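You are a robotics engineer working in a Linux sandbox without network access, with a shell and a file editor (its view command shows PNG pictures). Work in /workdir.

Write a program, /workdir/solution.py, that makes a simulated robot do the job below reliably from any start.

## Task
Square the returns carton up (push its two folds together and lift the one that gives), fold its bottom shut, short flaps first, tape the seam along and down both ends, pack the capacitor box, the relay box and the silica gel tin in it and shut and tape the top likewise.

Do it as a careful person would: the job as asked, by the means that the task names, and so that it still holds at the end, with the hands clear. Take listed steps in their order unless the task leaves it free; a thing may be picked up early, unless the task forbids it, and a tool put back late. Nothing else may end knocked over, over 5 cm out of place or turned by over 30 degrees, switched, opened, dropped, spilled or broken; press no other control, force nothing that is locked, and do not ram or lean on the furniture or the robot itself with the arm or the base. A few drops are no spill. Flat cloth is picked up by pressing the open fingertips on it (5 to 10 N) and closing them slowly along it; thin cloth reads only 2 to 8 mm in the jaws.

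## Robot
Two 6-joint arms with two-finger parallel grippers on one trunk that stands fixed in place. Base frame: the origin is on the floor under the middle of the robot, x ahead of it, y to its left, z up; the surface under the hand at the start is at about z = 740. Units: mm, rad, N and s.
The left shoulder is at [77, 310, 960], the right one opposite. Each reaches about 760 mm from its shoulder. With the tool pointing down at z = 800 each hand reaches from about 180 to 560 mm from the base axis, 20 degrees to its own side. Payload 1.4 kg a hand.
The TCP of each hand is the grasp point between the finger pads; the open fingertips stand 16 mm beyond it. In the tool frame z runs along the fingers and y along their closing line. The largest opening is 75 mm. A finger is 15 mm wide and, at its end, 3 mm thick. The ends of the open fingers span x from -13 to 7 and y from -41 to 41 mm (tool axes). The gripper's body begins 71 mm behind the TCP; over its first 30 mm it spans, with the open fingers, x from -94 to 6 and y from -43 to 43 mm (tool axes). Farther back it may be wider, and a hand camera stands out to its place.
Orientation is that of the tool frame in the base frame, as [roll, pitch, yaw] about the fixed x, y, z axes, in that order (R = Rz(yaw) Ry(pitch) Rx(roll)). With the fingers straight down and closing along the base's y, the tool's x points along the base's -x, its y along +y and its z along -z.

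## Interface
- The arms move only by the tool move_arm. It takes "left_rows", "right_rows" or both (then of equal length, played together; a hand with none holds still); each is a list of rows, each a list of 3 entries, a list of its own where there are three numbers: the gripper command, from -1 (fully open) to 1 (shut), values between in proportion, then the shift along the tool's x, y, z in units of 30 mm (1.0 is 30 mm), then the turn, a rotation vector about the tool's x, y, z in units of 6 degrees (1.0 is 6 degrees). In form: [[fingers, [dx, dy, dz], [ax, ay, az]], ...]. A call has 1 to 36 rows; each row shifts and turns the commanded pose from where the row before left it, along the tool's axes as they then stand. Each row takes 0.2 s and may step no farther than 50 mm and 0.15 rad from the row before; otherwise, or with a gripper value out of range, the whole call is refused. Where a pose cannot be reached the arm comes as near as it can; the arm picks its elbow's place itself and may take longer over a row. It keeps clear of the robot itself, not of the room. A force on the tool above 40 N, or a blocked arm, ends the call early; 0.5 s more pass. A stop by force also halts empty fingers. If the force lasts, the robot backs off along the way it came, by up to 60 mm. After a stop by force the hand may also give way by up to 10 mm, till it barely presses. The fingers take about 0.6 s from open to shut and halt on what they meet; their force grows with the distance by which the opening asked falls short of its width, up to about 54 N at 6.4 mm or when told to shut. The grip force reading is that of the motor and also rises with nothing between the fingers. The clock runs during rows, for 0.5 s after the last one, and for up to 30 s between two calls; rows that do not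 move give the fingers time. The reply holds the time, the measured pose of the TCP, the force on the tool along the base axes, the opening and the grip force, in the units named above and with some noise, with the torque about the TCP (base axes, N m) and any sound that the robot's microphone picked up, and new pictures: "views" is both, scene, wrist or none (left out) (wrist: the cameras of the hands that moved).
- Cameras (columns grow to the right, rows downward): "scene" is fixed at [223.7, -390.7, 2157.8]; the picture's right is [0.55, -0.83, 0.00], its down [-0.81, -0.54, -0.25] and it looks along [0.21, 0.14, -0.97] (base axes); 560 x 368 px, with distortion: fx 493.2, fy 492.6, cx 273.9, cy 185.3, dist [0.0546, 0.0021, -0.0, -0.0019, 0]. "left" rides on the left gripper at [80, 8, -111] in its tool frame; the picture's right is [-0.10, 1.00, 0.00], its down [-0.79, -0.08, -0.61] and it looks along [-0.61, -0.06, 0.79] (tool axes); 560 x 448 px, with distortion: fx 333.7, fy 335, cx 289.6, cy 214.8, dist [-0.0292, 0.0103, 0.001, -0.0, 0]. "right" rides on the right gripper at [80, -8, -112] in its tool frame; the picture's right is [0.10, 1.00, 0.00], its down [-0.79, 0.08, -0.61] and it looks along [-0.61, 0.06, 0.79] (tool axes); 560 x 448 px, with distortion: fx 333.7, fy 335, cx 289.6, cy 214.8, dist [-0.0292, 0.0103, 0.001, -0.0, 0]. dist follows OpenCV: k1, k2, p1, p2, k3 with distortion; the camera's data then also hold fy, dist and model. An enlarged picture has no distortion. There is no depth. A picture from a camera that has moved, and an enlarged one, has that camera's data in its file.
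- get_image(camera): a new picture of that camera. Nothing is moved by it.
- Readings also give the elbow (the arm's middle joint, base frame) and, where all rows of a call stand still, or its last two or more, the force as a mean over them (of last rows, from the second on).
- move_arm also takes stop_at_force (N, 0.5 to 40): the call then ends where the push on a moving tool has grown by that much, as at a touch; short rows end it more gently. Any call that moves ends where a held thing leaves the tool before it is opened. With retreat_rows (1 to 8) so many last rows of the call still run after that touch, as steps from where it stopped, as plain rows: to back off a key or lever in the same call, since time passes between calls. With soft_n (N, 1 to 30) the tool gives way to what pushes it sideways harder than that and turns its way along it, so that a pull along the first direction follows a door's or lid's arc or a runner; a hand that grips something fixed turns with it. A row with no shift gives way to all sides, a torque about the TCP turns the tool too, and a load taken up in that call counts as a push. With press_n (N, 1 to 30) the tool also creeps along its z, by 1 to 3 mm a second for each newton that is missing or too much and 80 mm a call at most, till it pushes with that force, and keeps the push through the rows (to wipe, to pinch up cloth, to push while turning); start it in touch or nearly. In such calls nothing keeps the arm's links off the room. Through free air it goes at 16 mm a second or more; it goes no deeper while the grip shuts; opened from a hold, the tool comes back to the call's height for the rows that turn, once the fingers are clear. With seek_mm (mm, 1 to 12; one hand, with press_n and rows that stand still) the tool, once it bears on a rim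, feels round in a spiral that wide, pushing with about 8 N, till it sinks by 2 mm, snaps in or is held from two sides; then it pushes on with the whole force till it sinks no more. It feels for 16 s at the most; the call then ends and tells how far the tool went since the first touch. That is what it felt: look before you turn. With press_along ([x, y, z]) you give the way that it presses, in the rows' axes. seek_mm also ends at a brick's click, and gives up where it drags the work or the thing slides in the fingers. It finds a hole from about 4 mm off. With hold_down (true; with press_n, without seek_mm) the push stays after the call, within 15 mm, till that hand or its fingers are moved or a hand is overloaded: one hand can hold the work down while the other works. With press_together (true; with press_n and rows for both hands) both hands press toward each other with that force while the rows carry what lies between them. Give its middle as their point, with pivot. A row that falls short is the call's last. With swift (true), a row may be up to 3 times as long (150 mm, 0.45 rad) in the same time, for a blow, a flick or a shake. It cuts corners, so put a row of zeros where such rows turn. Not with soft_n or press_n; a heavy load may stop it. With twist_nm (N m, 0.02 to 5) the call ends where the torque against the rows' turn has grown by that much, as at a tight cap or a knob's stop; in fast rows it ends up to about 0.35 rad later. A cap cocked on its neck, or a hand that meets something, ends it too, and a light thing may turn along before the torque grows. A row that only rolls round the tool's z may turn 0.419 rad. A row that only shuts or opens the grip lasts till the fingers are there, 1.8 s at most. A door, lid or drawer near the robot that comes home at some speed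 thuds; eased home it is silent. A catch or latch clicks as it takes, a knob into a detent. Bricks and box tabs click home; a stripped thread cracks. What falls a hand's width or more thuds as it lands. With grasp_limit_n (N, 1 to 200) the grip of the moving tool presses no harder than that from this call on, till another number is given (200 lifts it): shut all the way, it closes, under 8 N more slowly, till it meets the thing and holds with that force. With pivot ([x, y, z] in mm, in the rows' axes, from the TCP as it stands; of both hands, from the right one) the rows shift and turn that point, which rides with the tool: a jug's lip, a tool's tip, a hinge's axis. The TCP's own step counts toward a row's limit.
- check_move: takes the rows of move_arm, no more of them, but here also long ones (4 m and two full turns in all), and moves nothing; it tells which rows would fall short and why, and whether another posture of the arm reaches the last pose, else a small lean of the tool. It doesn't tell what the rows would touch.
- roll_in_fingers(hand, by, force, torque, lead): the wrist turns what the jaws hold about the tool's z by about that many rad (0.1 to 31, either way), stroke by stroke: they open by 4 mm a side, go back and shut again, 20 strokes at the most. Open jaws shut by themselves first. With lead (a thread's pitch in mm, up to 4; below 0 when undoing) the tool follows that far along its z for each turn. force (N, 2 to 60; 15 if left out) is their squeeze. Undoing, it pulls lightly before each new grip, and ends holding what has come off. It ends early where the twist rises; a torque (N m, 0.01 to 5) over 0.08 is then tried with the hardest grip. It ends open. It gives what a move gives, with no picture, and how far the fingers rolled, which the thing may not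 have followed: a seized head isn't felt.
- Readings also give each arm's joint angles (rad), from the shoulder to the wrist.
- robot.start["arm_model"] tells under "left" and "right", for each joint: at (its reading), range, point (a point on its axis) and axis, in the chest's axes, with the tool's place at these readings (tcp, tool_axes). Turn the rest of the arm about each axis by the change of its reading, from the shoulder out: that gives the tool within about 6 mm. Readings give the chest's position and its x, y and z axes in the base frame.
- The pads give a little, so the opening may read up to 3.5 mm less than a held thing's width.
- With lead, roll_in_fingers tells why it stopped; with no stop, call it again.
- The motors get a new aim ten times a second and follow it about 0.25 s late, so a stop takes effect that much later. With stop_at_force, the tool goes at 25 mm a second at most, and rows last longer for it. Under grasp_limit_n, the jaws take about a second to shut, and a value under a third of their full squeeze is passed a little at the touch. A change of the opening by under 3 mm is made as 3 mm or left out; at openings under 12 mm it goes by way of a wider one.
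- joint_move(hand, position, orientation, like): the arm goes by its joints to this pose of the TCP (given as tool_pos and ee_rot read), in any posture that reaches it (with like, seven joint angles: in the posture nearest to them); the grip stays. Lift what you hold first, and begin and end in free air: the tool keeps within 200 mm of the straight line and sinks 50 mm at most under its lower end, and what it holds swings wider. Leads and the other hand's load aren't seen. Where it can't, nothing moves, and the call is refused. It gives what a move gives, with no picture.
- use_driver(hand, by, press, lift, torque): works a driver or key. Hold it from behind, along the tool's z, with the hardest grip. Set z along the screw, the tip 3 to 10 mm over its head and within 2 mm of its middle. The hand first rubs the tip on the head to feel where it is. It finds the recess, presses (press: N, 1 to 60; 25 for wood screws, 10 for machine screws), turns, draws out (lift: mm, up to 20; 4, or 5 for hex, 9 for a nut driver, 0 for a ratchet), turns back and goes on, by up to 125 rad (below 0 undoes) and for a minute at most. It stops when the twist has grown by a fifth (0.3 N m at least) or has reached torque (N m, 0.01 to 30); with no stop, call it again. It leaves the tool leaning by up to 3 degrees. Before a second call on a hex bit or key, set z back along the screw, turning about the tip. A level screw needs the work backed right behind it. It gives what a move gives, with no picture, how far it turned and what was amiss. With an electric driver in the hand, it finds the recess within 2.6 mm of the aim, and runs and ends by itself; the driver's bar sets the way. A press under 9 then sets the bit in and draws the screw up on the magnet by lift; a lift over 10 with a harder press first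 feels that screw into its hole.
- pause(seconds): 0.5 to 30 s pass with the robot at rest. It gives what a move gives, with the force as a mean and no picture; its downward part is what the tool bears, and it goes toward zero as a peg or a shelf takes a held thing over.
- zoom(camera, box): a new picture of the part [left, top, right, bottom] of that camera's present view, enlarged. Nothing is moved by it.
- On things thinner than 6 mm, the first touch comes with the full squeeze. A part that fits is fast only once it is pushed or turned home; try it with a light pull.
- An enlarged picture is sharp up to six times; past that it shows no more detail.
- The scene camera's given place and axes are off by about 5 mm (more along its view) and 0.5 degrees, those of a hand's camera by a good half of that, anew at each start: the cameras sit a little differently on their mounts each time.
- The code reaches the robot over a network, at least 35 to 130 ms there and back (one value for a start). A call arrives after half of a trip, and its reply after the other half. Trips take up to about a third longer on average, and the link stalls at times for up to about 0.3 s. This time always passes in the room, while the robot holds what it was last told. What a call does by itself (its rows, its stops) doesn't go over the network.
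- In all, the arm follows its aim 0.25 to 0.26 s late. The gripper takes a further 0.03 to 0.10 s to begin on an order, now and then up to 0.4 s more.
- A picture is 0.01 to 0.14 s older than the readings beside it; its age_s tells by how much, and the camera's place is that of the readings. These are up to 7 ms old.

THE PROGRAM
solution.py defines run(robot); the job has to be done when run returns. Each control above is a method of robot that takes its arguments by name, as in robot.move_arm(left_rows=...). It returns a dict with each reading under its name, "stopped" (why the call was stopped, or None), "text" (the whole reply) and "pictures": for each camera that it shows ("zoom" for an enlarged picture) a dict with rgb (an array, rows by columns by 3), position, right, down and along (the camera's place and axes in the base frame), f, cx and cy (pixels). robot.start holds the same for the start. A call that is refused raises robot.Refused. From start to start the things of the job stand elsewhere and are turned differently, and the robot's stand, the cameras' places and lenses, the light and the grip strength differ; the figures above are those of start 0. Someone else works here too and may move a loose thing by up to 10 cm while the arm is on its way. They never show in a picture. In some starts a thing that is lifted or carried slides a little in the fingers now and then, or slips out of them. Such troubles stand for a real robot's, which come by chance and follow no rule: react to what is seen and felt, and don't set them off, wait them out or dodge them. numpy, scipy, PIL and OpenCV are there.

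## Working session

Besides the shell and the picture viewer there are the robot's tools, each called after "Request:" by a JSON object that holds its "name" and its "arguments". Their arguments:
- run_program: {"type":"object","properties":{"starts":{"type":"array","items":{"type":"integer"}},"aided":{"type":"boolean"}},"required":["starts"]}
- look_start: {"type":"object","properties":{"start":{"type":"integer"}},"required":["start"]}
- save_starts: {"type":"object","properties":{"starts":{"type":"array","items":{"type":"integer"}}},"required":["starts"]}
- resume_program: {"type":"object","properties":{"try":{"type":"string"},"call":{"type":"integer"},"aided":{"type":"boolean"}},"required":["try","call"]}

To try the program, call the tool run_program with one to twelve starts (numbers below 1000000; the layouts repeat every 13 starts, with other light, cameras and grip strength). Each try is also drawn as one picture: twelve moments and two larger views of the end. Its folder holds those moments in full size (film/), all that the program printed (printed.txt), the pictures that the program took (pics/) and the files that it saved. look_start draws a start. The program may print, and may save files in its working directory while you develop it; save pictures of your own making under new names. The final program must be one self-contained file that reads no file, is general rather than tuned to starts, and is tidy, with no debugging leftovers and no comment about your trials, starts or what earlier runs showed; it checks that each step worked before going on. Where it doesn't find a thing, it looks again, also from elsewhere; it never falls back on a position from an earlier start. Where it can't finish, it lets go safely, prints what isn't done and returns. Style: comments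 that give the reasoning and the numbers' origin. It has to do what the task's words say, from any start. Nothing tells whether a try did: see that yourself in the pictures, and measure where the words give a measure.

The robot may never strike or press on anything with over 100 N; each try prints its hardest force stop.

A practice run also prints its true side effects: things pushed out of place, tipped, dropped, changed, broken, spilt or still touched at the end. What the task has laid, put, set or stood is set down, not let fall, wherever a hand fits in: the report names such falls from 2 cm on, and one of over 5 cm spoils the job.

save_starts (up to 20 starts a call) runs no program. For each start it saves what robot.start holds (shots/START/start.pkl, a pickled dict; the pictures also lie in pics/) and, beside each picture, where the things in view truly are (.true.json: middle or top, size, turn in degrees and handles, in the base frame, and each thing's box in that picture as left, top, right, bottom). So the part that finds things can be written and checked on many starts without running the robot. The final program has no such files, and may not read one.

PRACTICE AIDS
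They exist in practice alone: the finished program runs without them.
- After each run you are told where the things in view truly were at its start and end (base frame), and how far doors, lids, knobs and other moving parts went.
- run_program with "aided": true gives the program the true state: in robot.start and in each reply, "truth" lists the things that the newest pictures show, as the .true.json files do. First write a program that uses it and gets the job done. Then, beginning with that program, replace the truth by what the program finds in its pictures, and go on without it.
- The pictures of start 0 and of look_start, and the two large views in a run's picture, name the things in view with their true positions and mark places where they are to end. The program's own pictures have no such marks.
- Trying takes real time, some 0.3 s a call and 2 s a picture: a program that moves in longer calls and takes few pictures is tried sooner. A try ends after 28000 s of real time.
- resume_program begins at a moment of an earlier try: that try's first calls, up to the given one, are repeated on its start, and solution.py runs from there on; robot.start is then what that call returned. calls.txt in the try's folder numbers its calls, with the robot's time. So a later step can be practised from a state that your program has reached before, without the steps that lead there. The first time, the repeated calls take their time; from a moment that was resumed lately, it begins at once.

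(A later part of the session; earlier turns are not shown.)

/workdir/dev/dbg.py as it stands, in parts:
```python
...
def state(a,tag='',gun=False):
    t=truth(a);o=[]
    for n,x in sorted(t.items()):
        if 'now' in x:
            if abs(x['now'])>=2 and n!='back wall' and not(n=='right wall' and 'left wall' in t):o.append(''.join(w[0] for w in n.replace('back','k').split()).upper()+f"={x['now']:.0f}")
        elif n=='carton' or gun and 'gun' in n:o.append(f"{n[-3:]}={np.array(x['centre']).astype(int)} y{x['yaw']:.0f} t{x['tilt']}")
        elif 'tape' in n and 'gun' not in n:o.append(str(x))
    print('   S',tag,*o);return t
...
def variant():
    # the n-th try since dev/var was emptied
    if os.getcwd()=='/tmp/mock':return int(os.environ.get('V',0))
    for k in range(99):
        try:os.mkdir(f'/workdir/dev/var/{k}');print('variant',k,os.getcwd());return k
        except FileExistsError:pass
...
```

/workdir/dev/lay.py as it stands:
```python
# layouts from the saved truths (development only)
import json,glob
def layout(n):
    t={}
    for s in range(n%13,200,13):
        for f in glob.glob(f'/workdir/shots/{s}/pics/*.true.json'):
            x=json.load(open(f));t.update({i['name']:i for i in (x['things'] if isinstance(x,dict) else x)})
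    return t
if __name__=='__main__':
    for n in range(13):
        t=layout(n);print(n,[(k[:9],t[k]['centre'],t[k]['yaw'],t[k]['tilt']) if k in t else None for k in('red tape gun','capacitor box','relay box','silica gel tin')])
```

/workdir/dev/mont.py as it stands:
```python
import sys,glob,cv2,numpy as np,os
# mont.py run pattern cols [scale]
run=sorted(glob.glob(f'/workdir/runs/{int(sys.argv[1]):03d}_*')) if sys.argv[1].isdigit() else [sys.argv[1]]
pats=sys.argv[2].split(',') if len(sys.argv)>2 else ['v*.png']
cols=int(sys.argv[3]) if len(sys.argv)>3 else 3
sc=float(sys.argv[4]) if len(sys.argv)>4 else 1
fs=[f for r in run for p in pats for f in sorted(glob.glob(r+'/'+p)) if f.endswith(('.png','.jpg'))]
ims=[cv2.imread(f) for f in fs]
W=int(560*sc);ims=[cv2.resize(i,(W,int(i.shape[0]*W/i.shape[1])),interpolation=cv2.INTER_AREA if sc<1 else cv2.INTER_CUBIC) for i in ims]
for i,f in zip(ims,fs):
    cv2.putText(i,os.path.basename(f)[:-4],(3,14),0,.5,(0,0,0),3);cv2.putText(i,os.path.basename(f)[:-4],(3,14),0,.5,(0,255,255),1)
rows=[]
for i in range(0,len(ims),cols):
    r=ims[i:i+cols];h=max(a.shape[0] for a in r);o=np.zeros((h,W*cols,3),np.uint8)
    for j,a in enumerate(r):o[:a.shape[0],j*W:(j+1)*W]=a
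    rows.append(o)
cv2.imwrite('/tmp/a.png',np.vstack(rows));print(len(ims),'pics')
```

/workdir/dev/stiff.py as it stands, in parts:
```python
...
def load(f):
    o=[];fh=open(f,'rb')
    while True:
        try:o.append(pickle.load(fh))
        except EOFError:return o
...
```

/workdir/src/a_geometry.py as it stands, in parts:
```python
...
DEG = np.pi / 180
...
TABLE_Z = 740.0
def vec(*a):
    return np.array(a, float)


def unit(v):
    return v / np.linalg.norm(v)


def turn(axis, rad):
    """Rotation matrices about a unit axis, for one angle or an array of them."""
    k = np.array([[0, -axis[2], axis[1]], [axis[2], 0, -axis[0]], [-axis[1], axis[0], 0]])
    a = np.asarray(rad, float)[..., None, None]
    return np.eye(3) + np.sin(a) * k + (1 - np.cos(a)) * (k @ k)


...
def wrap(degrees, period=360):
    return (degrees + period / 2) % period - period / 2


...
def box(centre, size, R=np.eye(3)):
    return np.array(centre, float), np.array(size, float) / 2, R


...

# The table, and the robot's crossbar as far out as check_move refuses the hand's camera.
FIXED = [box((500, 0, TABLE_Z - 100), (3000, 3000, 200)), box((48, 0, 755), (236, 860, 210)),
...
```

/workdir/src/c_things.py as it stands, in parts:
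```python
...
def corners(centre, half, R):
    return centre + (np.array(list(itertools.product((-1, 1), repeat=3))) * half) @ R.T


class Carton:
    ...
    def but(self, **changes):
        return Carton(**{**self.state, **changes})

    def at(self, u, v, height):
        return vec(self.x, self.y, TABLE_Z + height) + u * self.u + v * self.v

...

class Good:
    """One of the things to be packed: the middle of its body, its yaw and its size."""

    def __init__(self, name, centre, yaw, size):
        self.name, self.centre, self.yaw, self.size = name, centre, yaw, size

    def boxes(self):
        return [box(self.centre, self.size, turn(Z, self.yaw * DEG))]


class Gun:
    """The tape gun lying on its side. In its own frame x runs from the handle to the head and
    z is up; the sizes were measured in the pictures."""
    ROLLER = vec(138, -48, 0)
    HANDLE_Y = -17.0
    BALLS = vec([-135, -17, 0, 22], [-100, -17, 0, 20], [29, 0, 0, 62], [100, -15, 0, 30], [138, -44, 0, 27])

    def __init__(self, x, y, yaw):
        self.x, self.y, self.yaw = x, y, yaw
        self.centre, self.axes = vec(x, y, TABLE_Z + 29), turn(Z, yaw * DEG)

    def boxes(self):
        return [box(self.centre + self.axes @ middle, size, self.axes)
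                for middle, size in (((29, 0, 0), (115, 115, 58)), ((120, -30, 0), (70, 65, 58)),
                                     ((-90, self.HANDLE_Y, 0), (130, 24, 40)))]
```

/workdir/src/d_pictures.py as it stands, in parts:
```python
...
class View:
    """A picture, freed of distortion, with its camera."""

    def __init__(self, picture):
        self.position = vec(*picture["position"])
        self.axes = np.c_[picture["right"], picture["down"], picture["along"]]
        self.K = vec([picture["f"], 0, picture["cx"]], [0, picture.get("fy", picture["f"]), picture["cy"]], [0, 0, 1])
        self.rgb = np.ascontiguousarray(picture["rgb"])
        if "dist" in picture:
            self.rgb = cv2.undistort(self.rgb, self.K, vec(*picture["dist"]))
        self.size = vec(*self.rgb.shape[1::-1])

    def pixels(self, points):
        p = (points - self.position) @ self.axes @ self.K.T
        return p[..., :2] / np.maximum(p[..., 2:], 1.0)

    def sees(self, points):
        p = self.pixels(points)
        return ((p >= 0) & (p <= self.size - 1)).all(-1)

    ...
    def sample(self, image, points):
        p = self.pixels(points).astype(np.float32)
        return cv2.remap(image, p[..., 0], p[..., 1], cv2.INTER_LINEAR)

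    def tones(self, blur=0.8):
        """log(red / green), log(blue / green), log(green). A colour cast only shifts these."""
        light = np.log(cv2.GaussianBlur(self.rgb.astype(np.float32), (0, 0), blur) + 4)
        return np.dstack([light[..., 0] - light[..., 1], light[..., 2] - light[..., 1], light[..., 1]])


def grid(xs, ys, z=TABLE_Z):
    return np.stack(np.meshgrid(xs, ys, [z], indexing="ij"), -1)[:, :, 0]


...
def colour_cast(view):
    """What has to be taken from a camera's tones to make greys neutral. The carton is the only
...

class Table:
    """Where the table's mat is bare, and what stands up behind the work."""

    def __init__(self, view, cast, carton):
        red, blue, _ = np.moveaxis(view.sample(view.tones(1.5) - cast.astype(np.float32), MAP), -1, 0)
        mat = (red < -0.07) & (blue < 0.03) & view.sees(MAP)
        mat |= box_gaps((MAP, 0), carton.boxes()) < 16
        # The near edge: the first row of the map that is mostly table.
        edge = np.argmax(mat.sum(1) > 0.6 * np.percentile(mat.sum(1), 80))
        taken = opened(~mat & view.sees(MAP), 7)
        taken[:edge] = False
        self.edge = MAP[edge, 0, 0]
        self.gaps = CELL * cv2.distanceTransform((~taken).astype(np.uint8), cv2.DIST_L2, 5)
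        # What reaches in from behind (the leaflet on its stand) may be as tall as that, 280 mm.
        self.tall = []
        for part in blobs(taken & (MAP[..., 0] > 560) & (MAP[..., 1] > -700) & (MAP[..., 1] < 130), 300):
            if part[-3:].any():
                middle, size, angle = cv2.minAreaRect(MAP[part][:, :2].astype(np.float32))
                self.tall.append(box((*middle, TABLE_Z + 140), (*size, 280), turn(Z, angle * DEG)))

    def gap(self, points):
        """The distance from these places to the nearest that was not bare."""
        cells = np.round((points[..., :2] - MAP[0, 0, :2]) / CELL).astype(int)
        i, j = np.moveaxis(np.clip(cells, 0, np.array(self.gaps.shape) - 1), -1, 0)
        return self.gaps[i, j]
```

View /tmp/a.png

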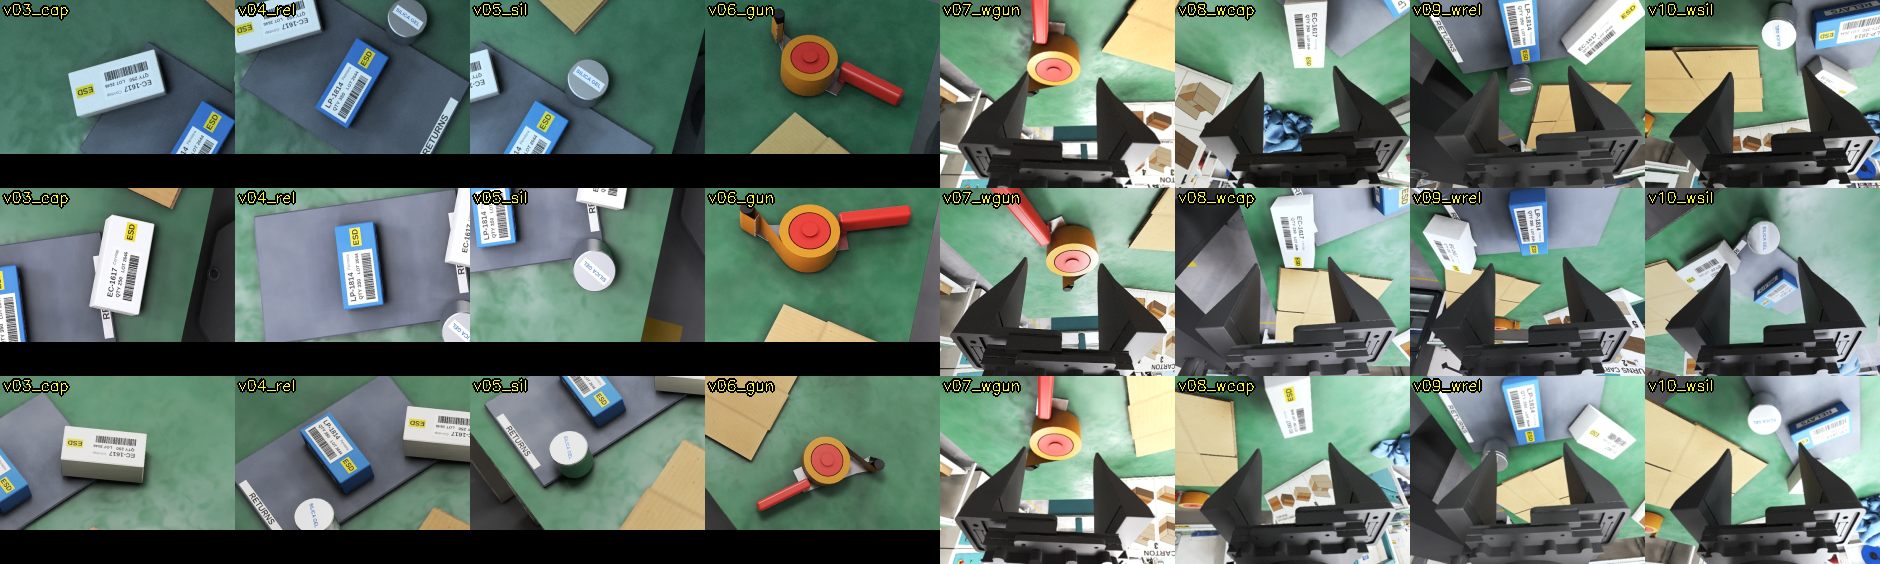

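```bash
cd /workdir; python3 dev/mont.py runs '051_start14/v05*.png,051_start17/v05*.png,051_start29/v05*.png,051_start20/v06*.png,051_start17/v06*.png,051_start17/v07*.png' 3 1
```

```text
6 pics
```

View /tmp/a.png

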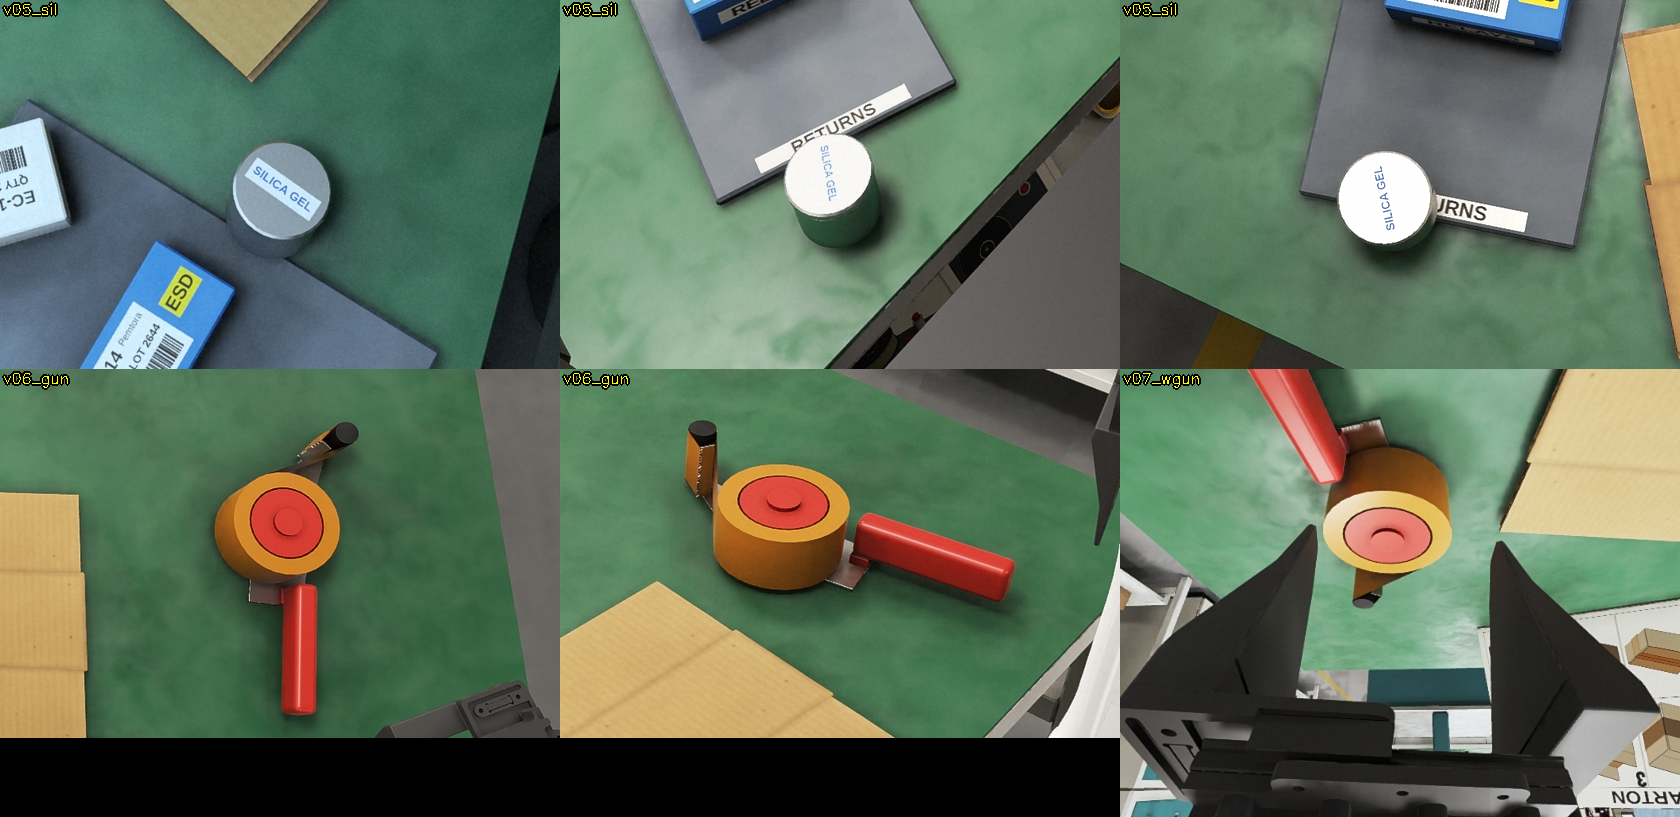

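```bash
cd /workdir; python3 - <<'E'
s=open('src/a_geometry.py').read()
old=s[s.index("# The table, and the robot's crossbar"):]
new='''# The table; the robot's crossbar, as far out as check_move refuses the hand's camera; its mast;
# and the next table to the left, on which a heat sealer stands with its arm raised.
FIXED = [box((500, 0, TABLE_Z - 100), (3000, 3000, 200)), box((48, 0, 755), (236, 860, 210)),
         box((-35, 0, 1300), (70, 70, 900)), box((720, 990, TABLE_Z), (1000, 1000, 500))]
'''
open('src/a_geometry.py','w').write(s.replace(old,new))
s=open('src/c_things.py').read()
s=s.replace('''    def at(self, u, v, height):''','''    def moved(self, **by):
        return self.but(**{name: self.state[name] + change for name, change in by.items()})

    def at(self, u, v, height):''')
old=s[s.index('class Good:'):]
new='''class Good:
    """One of the things to be packed, by the middle of its top face and its yaw."""
    SIZES = {"capacitor box": vec(110, 54, 42), "relay box": vec(100, 48, 36), "silica gel tin": vec(52, 52, 47)}

    def __init__(self, name, top, yaw):
        self.name, self.top, self.yaw, self.size = name, top, yaw, self.SIZES[name]
        self.round = self.size[0] == self.size[1]

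    def boxes(self):
        return [box(self.top - Z * self.size[2] / 2, self.size, turn(Z, self.yaw * DEG))]

    def rim(self):
        """Points round the top face, from its middle, and their outward normals, side by side."""
        if self.round:
            normals = turn(Z, np.arange(32) * np.pi / 16) @ X
            return normals * self.size[0] / 2, normals
        axes, along = turn(Z, self.yaw * DEG), np.linspace(-0.85, 0.85, 8)[:, None]
        sides = [(X, Y), (Y, -X), (-X, -Y), (-Y, X)]
        points = np.vstack([(normal + along * way) * self.size / 2 for normal, way in sides])
        return points @ axes.T, np.repeat([normal for normal, _ in sides], 8, 0) @ axes.T


class Gun:
    """The tape gun lying on its side. In its own frame x runs from the handle to the head and
    z is up; the sizes were measured in the pictures."""
    ROLLER = vec(138, -48, 0)
    HUB, HANDLE = vec(29, 0, 27), vec(-92, -17, 0)
    BALLS = vec([-135, -17, 0, 22], [-100, -17, 0, 20], [29, 0, 0, 62], [100, -15, 0, 30], [138, -44, 0, 27])

    def __init__(self, x, y, yaw):
        self.x, self.y, self.yaw = x, y, yaw
        self.centre, self.axes = vec(x, y, TABLE_Z + 29), turn(Z, yaw * DEG)

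    def boxes(self):
        parts = ((29, 0, 0), (115, 115, 58)), ((120, -30, 0), (70, 65, 58)), (self.HANDLE, (125, 24, 34))
        return [box(self.centre + self.axes @ middle, size, self.axes) for middle, size in parts]

    def outline(self):
        """Its red parts: the hub of the roll and the handle."""
        hub = self.HUB + 36 * turn(Z, np.arange(20) * np.pi / 10) @ X
        return [self.centre + hub @ self.axes.T, corners(*self.boxes()[2])]
'''
open('src/c_things.py','w').write(s.replace(old,new))

s=open('src/d_pictures.py').read()
s=s.replace('''    def __init__(self, picture):
        self.position''','''    def __init__(self, picture, cast=vec(0, 0, 0)):
        self.position''').replace('''        self.size = vec(*self.rgb.shape[1::-1])
''','''        self.size, self.cast = vec(*self.rgb.shape[1::-1]), cast.astype(np.float32)
''').replace('''light[..., 2] - light[..., 1], light[..., 1]])
''','''light[..., 2] - light[..., 1], light[..., 1]]) - self.cast

    def drawn(self, solids, balls=((), ())):
        """Where convex solids (given by their corners) and balls lie in the picture."""
        mask = np.zeros(self.rgb.shape[:2], np.uint8)
        for points in solids:
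            hull = cv2.convexHull(np.int32(np.clip(self.pixels(points), -9000, 9000) * 16))
            cv2.fillConvexPoly(mask, hull, 1, shift=4)
        for centre, radius in zip(*balls):
            depth = (centre - self.position) @ self.axes[:, 2]
            if depth > 2 * radius:
                cv2.circle(mask, np.int32(self.pixels(centre)).tolist(), int((radius + 8) * self.K[0, 0] / depth), 1, -1)
        return mask
''')
s=s.replace('def __init__(self, view, cast, carton):','def __init__(self, view, carton):').replace('view.tones(1.5) - cast.astype(np.float32)','view.tones(1.5)')
s=s.replace('''class Table:''','''def colours(view):
    """Masks of the green mat, the tan board, the gun's red and its orange tape."""
    red, blue, light = np.moveaxis(view.tones(), -1, 0)
    mat = (red < -0.09) & (blue < 0.03)
    scarlet = (red > 0.4) & (blue > -0.5 * red - 0.1)
    orange = (red > 0.15) & (blue < -0.68) & (red < -0.62 * blue)
    card = (red > 0.01) & (blue < -0.2) & ~scarlet & ~orange
    return mat, card, scarlet, orange


def best_of(cost, steps, rounds=2):
    """The offsets, in the order of `steps`, that a simplex search finds to cost least."""
    best = np.zeros(len(steps))
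    for scale in 0.3 ** np.arange(rounds):
        simplex = best + np.vstack([0 * best, scale * np.eye(len(steps))])
        best = minimize(lambda x: cost(x * steps), best, method="Nelder-Mead",
                        options=dict(initial_simplex=simplex, xatol=0.03, fatol=np.inf, maxfev=50 * len(steps))).x
    return best * steps


def fit_outline(view, votes, shape, steps):
    """Moves a shape (a function of offsets) until its outline covers the pixels that vote for it
    (+1) and spares those that vote against it (-1). Gives the shape, the votes it gathers, and
    the share of its area that is wrong."""
    def gathered(thing):
        return cv2.sumElems(cv2.bitwise_and(votes, votes, mask=view.drawn(thing.outline())))[0]

    thing = shape(best_of(lambda by: -gathered(shape(by)), steps))
    inside = view.drawn(thing.outline()) > 0
    near = cv2.dilate(inside.astype(np.uint8), np.ones((41, 41))) > 0
    wrong = (inside & (votes < -0.5)).sum() + (near & ~inside & (votes > 0.5)).sum()
    return thing, gathered(thing), wrong / max((inside & (votes > 0.5)).sum(), 1)


def match_rim(view, guess, reach, cell, hidden):
    """Looks for a good's top face within `reach` of a guess: an edge all round, with the right
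    colour just inside. Gives the best match and its score, from 0 to 1."""
    span = np.arange(-reach - 70, reach + 70, cell)
    places = guess.top + grid(span, span, 0)
    scale = view.K[0, 0] / np.linalg.norm(guess.top - view.position)
    tones = view.sample(view.tones(max(0.6, 0.5 * cell * scale)), places)
    seen = view.sees(places) & (view.sample(hidden, places) == 0)
    red, blue, light = np.moveaxis(tones, -1, 0)
    grey = np.clip(1.8 - np.hypot(red, blue) / 0.16, 0, 1)
    colour = {"relay box": np.clip((blue - red - 0.12) / 0.2, 0, 1), "silica gel tin": grey,
              "capacitor box": grey * np.clip((light - np.median(light[seen]) if seen.any() else 0) / 0.3, 0, 1)}
    colour = (colour[guess.name] * seen).astype(np.float32)
    slopes = np.stack(np.gradient(tones, axis=(0, 1)), -1) * seen[..., None, None]
    tensor = np.einsum("ijca,ijcb->ijab", slopes, slopes)[..., [0, 0, 1], [0, 1, 1]].astype(np.float32)

    def edge(t, normals):
        nx, ny = normals[..., 0], normals[..., 1]
        across = t[..., 0] * nx * nx + 2 * t[..., 1] * nx * ny + t[..., 2] * ny * ny
        # Only slopes across the rim count, and strong ones no more than clear ones.
        return (across / (t[..., 0] + t[..., 2] + 0.04 ** 2)) ** 2

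    def score(edges, inside):
        sides = edges.reshape(4, 8, *edges.shape[1:]).mean(1)
        return (0.7 * sides.mean(0) + 0.3 * sides.min(0)) * (0.25 + 0.75 * inside.mean(0))

    pad = int(70 / cell)

    def shifted(image, by):
        i, j = np.round(by[:2] / cell).astype(int) + pad
        return image[i:i + len(span) - 2 * pad, j:j + len(span) - 2 * pad]

    found = []
    for yaw in [0] if guess.round else range(0, 180, 5):
        points, normals = Good(guess.name, guess.top, yaw).rim()
        edges = {tuple(n): cv2.dilate(edge(tensor, n), np.ones((3, 3))) for n in np.unique(normals, axis=0)}
        scores = score(np.array([shifted(edges[tuple(n)], p) for p, n in zip(points, normals)]),
                       np.array([shifted(colour, p - 3 * n) for p, n in zip(points, normals)]))
        i, j = np.unravel_index(scores.argmax(), scores.shape)
        found.append((scores[i, j], yaw, places[i + pad, j + pad]))
    _, yaw, top = max(found, key=lambda match: match[0])

    def at(image, points):
        on_level = view.position + (points - view.position) * (
            (guess.top[2] - view.position[2]) / (points[:, 2:] - view.position[2]))
        cells = ((on_level - places[0, 0]) / cell).astype(np.float32)
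        return cv2.remap(image, cells[:, 1:2], cells[:, :1], cv2.INTER_LINEAR)[:, 0]

    def shape(by):
        # A top that is nearer to the camera than guessed looks larger.
        middle = top + vec(by[0], by[1], 0) + by[2] * unit(view.position - top)
        return Good(guess.name, middle, yaw + by[3])

    def cost(by):
        good = shape(by)
        points, normals = good.rim()
        return (by[2] / 150) ** 2 - score(edge(at(tensor, good.top + points), normals),
                                          at(colour, good.top + points - 3 * normals))

    by = best_of(cost, vec(cell, cell, 5, 3))
    return shape(by), -cost(by)


class Table:''')
open('src/d_pictures.py','w').write(s)
E
cat > dev/tp.py <<'E'
# offline test of the goods matcher on the survey pictures
import sys;sys.path.insert(0,'/workdir/dev')
from dbg import *
from lay import layout
import time
N={'cap':'capacitor box','rel':'relay box','sil':'silica gel tin'}
ims=[]
for d in sorted(glob.glob('/workdir/runs/051_*')):
    s=int(d.split('start')[1]);t=layout(s);L=lambda n:[pickle.load(open(f,'rb')) for f in glob.glob(f'{d}/v*_{n}.pkl')]
    p,r=L('full')[0];cast=colour_cast(View(p));full=View(p,cast)
    for k,n in N.items():
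        x=t[n];top=vec(*x['centre'])+Z*Good.SIZES[n][2]/2;o=f'{s} {k} t{x["tilt"]}'
        g0=Good(n,vec(480,50,748+Good.SIZES[n][2]-2),0);t0=time.time()
        def rep(g,sc):return f' | {np.round(g.top-top).astype(int)} {0 if g.round else wrap(g.yaw-x["yaw"],180):.0f} s{sc:.2f}'
        g,sc=match_rim(full,g0,330,2.5,full.drawn([]));o+=rep(g,sc)+f' {time.time()-t0:.1f}s'
        g0=Good(n,vec(top[0]+10,top[1]-8,g0.top[2]),0)
        for nm,c,cell in((k,cast,1.),('w'+k,vec(0,0,0),1.5)):
            for p,r in L(nm):
                v=View(p,c);g,sc=match_rim(v,g0,40,cell,v.drawn([]));o+=rep(g,sc)
                im=v.rgb[:,:,::-1].copy()
                for q in v.pixels(g.top+g.rim()[0]):cv2.circle(im,np.int32(q).tolist(),3,(0,0,255),-1)
                if sc<.62:ims.append(cv2.resize(im,(280,200)))
        print(o)
ims+=[ims[0]*0]*(-len(ims)%6);cv2.imwrite('/tmp/a.png',np.vstack([np.hstack(ims[i:i+6]) for i in range(0,len(ims),6)]))
E
export OMP_NUM_THREADS=1 OPENBLAS_NUM_THREADS=1; python3 dev/tp.py
```

```text
14 cap t0 | [3 7 2] -1 s0.90 1.8s | [1 7 2] -0 s0.96 | [ -9  16 -17] -1 s0.73
14 rel t0 | [2 7 8] -1 s0.83 1.0s | [ 2  8 -1] -0 s0.96 | [-12   9 -17] 0 s0.72
14 sil t11 | [ 1  4 -1] 0 s0.90 0.4s | [  0   2 -16] 0 s0.91 | [  2  20 -25] 0 s0.82
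15 cap t8 | [-2 -3  2] -1 s0.70 0.9s | [-3 -2  4] 3 s0.56 | [ -1 -13   4] -0 s0.46
15 rel t0 | [-5 -2  9] 0 s0.51 1.1s | [-4 -2 -3] 0 s0.96 | [ 1 -4  9] 0 s0.82
15 sil t18 | [ -7   5 -20] 0 s0.79 0.4s | [-10   6 -50] 0 s0.70 | [-3 -5  7] 0 s0.65
17 cap t0 | [ 2 10 -3] -0 s0.75 1.2s | [-1 11 -1] -0 s0.96
17 rel t0 | [361 112  -3] 60 s0.47 1.1s | [ 0  9 -5] 1 s0.95
17 sil t0 | [ 0  9 -2] 0 s0.62 0.3s | [  7   5 -19] 0 s0.83
20 cap t0 | [-5 -2  2] 1 s0.86 0.8s | [-7 -3  2] 1 s0.94
20 rel t0 | [-3  0 -2] 1 s0.71 1.0s | [-5 -1 -2] 0 s0.96
20 sil t0 | [-3 -1 -5] 0 s0.77 0.7s | [ -2   2 -20] 0 s0.92
22 cap t6 | [-4  4 -6] 1 s0.88 1.4s | [ -3   3 -19] 1 s0.93
22 rel t0 | [-6  3  2] -0 s0.83 1.5s | [-7  4 -3] 0 s0.97
22 sil t0 | [-6  0 -3] 0 s0.92 0.5s | [ -8   1 -17] 0 s0.95
23 cap t7 | [-16  11   3] -1 s0.69 1.4s | [-18   5   9] -2 s0.78 | [  1  -4 -16] 5 s0.37
23 rel t0 | [-20  12  -1] 2 s0.47 1.1s | [-19  11   2] 0 s0.94 | [-5  4 -7] 4 s0.91
23 sil t0 | [-18  14  -2] 0 s0.86 0.4s | [-18  14  -7] 0 s0.93 | [  0  -2 -11] 0 s0.89
25 cap t4 | [10 14 -2] -1 s0.90 1.1s | [10 14 -6] -1 s0.89
25 rel t0 | [ 6 12 -1] -0 s0.82 1.4s | [3 9 4] -0 s0.94
25 sil t13 | [6 6 1] 0 s0.87 0.8s | [  9   9 -16] 0 s0.91
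26 cap t0 | [-7  7  1] 1 s0.79 1.1s | [-7  6 -2] 0 s0.94
26 rel t0 | [-6  6  2] 1 s0.60 1.0s | [-5  7 -5] 0 s0.94 | [4 7 5] -2 s0.90
26 sil t10 | [-9  7 -1] 0 s0.64 0.4s | [ -6   9 -16] 0 s0.76 | [0 7 6] 0 s0.76
29 cap t0 | [-9  9 -1] 0 s0.90 1.1s | [-10   8  -2] -0 s0.93
29 rel t0 | [-10  10   1] -1 s0.85 1.4s | [-10   9  -5] 0 s0.96
29 sil t0 | [-9  9 -2] 0 s0.93 0.3s | [ -9   9 -14] 0 s0.94
6 cap t0 | [ 1 -1 -1] -0 s0.78 1.1s | [-1 -1 -2] -1 s0.93 | [ 3 -3 -4] -2 s0.75
6 rel t0 | [ 0 -2  7] 1 s0.69 1.4s | [ 0 -1 -4] 0 s0.96 | [-2 -1  4] -1 s0.93
6 sil t14 | [ 2 -5 -4] 0 s0.85 0.4s | [  8  -5 -33] 0 s0.84 | [  7  -9 -10] 0 s0.64
```

View /tmp/a.png

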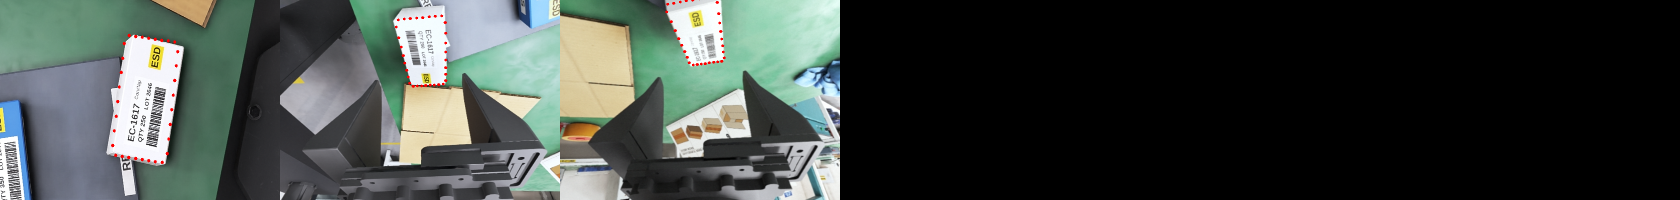

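```bash
cd /workdir; ls -la src dev; wc -l src/* dev/*.py; cat src/a_geometry.py
```

```text
dev:
total 100
drwxr-xr-x 4 agent agent  4096 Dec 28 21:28 .
drwxr-xr-x 8 agent agent  4096 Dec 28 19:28 ..
drwxr-xr-x 2 agent agent  4096 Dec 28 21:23 __pycache__
-rw-r--r-- 1 agent agent  4107 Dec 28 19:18 dbg.py
-rw-r--r-- 1 agent agent  4396 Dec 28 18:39 geo.py
-rw-r--r-- 1 agent agent  2980 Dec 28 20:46 gn.py
-rw-r--r-- 1 agent agent  2393 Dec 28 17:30 kin.py
-rw-r--r-- 1 agent agent   533 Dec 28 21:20 lay.py
-rw-r--r-- 1 agent agent 11054 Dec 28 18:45 lib.py
-rw-r--r-- 1 agent agent  2611 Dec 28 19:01 mock.py
-rw-r--r-- 1 agent agent  1030 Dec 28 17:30 mont.py
-rwxr-xr-x 1 agent agent   127 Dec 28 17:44 o.sh
-rw-r--r-- 1 agent agent  2814 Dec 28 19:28 sq.py
-rw-r--r-- 1 agent agent  3763 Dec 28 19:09 st.py
-rw-r--r-- 1 agent agent  4141 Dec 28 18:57 steps.py
-rw-r--r-- 1 agent agent   700 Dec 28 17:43 stiff.py
-rw-r--r-- 1 agent agent  1444 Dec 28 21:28 tp.py
-rw-r--r-- 1 agent agent  4183 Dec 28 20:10 up.py
drwxr-xr-x 4 agent agent  4096 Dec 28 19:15 var

src:
total 48
drwxr-xr-x 2 agent agent  4096 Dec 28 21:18 .
drwxr-xr-x 8 agent agent  4096 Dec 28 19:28 ..
-rw-r--r-- 1 agent agent  7363 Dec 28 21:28 a_geometry.py
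-rw-r--r-- 1 agent agent  9150 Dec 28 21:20 b_motion.py
-rw-r--r-- 1 agent agent  6116 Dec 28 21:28 c_things.py
-rw-r--r-- 1 agent agent 10358 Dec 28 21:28 d_pictures.py
  169 src/a_geometry.py
  179 src/b_motion.py
  122 src/c_things.py
  209 src/d_pictures.py
   68 dev/dbg.py
   68 dev/geo.py
   50 dev/gn.py
   61 dev/kin.py
   11 dev/lay.py
  219 dev/lib.py
   49 dev/mock.py
   17 dev/mont.py
   45 dev/sq.py
   62 dev/st.py
   77 dev/steps.py
   18 dev/stiff.py
   24 dev/tp.py
   68 dev/up.py
 1516 total
import itertools
import re

import cv2
import numpy as np
from scipy.optimize import least_squares, minimize
from scipy.spatial.transform import Rotation

# ----------------------------------------------------------------------------- geometry
# Lengths are in mm, forces in N. Joint angles are in rad, all other angles in degrees.
X, Y, Z = np.eye(3)
DEG = np.pi / 180
HANDS = ("left", "right")
SIDE = {"left": 1, "right": -1}
OTHER = {"left": "right", "right": "left"}
TABLE_Z = 740.0


def vec(*a):
    return np.array(a, float)


def unit(v):
    return v / np.linalg.norm(v)


def turn(axis, rad):
    """Rotation matrices about a unit axis, for one angle or an array of them."""
    k = np.array([[0, -axis[2], axis[1]], [axis[2], 0, -axis[0]], [-axis[1], axis[0], 0]])
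    a = np.asarray(rad, float)[..., None, None]
    return np.eye(3) + np.sin(a) * k + (1 - np.cos(a)) * (k @ k)


def rotvec(R):
    return Rotation.from_matrix(R).as_rotvec()


def wrap(degrees, period=360):
    return (degrees + period / 2) % period - period / 2


def down(heading=0.0, lean=0.0, side=0.0, roll=0.0):
    """Tool orientation. From straight down, the fingertips lean ahead along the heading and
    then to its left (side); roll turns the hand about its fingers."""
    straight = np.diag([-1.0, 1.0, -1.0])
    return turn(Z, heading * DEG) @ turn(X, side * DEG) @ turn(Y, -lean * DEG) @ straight @ turn(Z, roll * DEG)


# ----------------------------------------------------------------------------- the arms
# Link lengths and joint ranges are those of robot.start["arm_model"], written as a base
# yaw, three pitch joints, a wrist yaw and a wrist roll.
UPPER, FORE, WRIST = 264.0, vec(245, 0, 60), 74.0
FLANGE_TO_TCP = vec(44, 0, 166.3)
TOOL_AHEAD = np.array([[0, 0, 1], [0, 1, 0], [-1, 0, 0]], float)
LOW = vec(-2.58, -1.536, 0.035, -1.536, -1.536, -2.059)
HIGH = vec(2.58, 2.059, 3.054, 1.536, 1.536, 2.059)
# Joint stiffness in N m/rad, from the lag of the tool behind its command under known pushes.
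STIFFNESS = vec(280, 350, 350, 30, 11.5, 9)
FINGERTIP = vec(-3, 0, 16)


def shoulder(hand):
    return vec(60, 300 * SIDE[hand], 960)


def forward(hand, q):
    """Joint angles (..., 6) -> TCP, tool axes, a point on each joint's axis, those axes."""
    R1 = turn(Z, q[..., 0])
    p2 = shoulder(hand) + R1 @ vec(20, 0, 0)
    R2 = R1 @ turn(Y, q[..., 1])
    p3 = p2 + R2 @ (UPPER * Z)
    R3 = R2 @ turn(Y, q[..., 2] - np.pi / 2)
    p4 = p3 + R3 @ FORE
    R4 = R3 @ turn(Y, q[..., 3])
    p5 = p4 + R4 @ (WRIST * X)
    R5 = R4 @ turn(Z, q[..., 4])
    R = R5 @ turn(X, q[..., 5]) @ TOOL_AHEAD
    points = [shoulder(hand), p2, p3, p4, p5, p5]
    return p5 + R @ FLANGE_TO_TCP, R, points, [Z, R1 @ Y, R1 @ Y, R1 @ Y, R4 @ Z, R5 @ X]


def inverse(hand, p, R):
    """Poses -> joint angles (elbow up) and the margin: rad left to the nearest joint stop,
    or the spare reach in units of 200 mm. Below 0 the pose is out of reach."""
    w = p - R @ FLANGE_TO_TCP - shoulder(hand)
    base = np.arctan2(w[..., 1], w[..., 0])
    M = turn(Z, -base) @ R @ TOOL_AHEAD.T
    pitch = np.arctan2(-M[..., 2, 0], M[..., 0, 0])
    yaw = np.arcsin(np.clip(M[..., 1, 0], -1, 1))
    roll = np.arctan2(-M[..., 1, 2], M[..., 1, 1])
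    x = np.hypot(w[..., 0], w[..., 1]) - WRIST * np.cos(pitch) - 20
    z = w[..., 2] + WRIST * np.sin(pitch)
    reach, fore = np.hypot(x, z), np.linalg.norm(FORE)
    bend = np.arccos(np.clip((reach ** 2 - UPPER ** 2 - fore ** 2) / (2 * UPPER * fore), -1, 1))
    lift = np.arctan2(x, z) - np.arctan2(fore * np.sin(bend), UPPER + fore * np.cos(bend))
    elbow = bend + np.arctan2(FORE[2], FORE[0])
    q = np.stack([base, lift, elbow, wrap(pitch - lift - elbow + np.pi / 2, 2 * np.pi), yaw, roll], -1)
    return q, np.minimum(np.minimum(q - LOW, HIGH - q).min(-1), (UPPER + fore - reach) / 200)


def place(hand, R, point, where, force=None, weights=()):
    """The command that brings a point of the tool to a place. It lies so far beyond that the
    soft joints push with `force` there and bear the weights ((tool point, N), ...)."""
    p = where - R @ point
    loads = [(p + R @ at, newtons * Z) for at, newtons in weights] + ([] if force is None else [(where, force)])
    if not loads:
        return p, R
    q = inverse(hand, p, R)[0]
    points, axes = forward(hand, q)[2:]
    torque = sum((np.cross(axes, (at - np.array(points)) / 1000) @ f for at, f in loads))
    return forward(hand, q + torque / STIFFNESS)[:2]


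def tip(hand, R, where, force=None):
    return place(hand, R, FINGERTIP, where, force)


# ----------------------------------------------------------------------------- clearances
# The hand as balls (x, y, z, radius in the tool frame), from its given spans and from how
# its fingers and camera look in the pictures. The first four of a finger are its tip.
FINGER_BALLS = vec([-7, 1.5, 12, 4], [2, 1.5, 12, 4], [-14, 3, -6, 6], [0, 3, -6, 6], [-26, 5, -28, 8],
                   [-3, 7, -28, 9], [-50, 9, -50, 10], [-25, 10, -52, 13], [-5, 11, -52, 13], [-80, 10, -62, 12])
BODY_BALLS = vec(*[[x, y, -78, 14] for x in (-80, -44, -8) for y in (-32, 0, 32)],
                 *[[-44, 0, z, 31] for z in (-105, -135, -165)],
                 [-80, 0, -100, 18], [15, 0, -120, 9], [45, 0, -120, 9])
FINGERTIP_BALLS = [0, 1, 2, 3, 10, 11, 12, 13]
# (from joint, to joint, share of the way, radius) along wrist, forearm and upper arm
LINK_BALLS = ([(4, 3, t, 37) for t in (0.5, 1)] + [(3, 2, t, 38) for t in (0.2, 0.4, 0.6, 0.8)]
              + [(3, 2, 1, 48)] + [(2, 1, t, 44) for t in (0.3, 0.6, 0.9)])


def hand_balls(hand, grip):
    finger = FINGER_BALLS + vec(0, 18.75 * (1 - grip), 0, 0)
    return np.vstack([finger, finger * vec(1, -1, 1, 1), BODY_BALLS, [84, 8 * SIDE[hand], -117, 22]])


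def arm_balls(hand, q, tool_balls):
    """Centres (..., n, 3) and radii of the balls that stand for an arm with its hand."""
    p, R, joints, axes = forward(hand, q)
    tool = p[..., None, :] + tool_balls[:, :3] @ np.swapaxes(R, -1, -2)
    links = [joints[a] + (joints[b] - joints[a]) * t for a, b, t, _ in LINK_BALLS]
    motor = [joints[4] + axes[4] * out for out in (35, 62)]  # the wrist's yaw motor stands out by 90 mm
    radii = np.r_[tool_balls[:, 3], [r for *_, r in LINK_BALLS], 33, 33]
    return np.concatenate([tool, np.stack(links + motor, -2)], -2), radii


def box(centre, size, R=np.eye(3)):
    return np.array(centre, float), np.array(size, float) / 2, R


def box_gaps(balls, boxes):
    """For each ball, its distance from the nearest box (below 0: how deep it is inside)."""
    centres, radii = balls
    gaps = np.full(centres.shape[:-1], 1e3)
    for centre, half, R in boxes:
        d = np.abs((centres - centre) @ R) - half
        gaps = np.minimum(gaps, np.linalg.norm(np.maximum(d, 0), axis=-1) + np.minimum(d.max(-1), 0))
    return gaps - radii


def ball_gap(a, b):
    d = np.linalg.norm(a[0][..., :, None, :] - b[0][..., None, :, :], axis=-1)
    return (d - a[1][:, None] - b[1]).min((-1, -2))


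# The table; the robot's crossbar, as far out as check_move refuses the hand's camera; its mast;
# and the next table to the left, on which a heat sealer stands with its arm raised.
FIXED = [box((500, 0, TABLE_Z - 100), (3000, 3000, 200)), box((48, 0, 755), (236, 860, 210)),
         box((-35, 0, 1300), (70, 70, 900)), box((720, 990, TABLE_Z), (1000, 1000, 500))]
```

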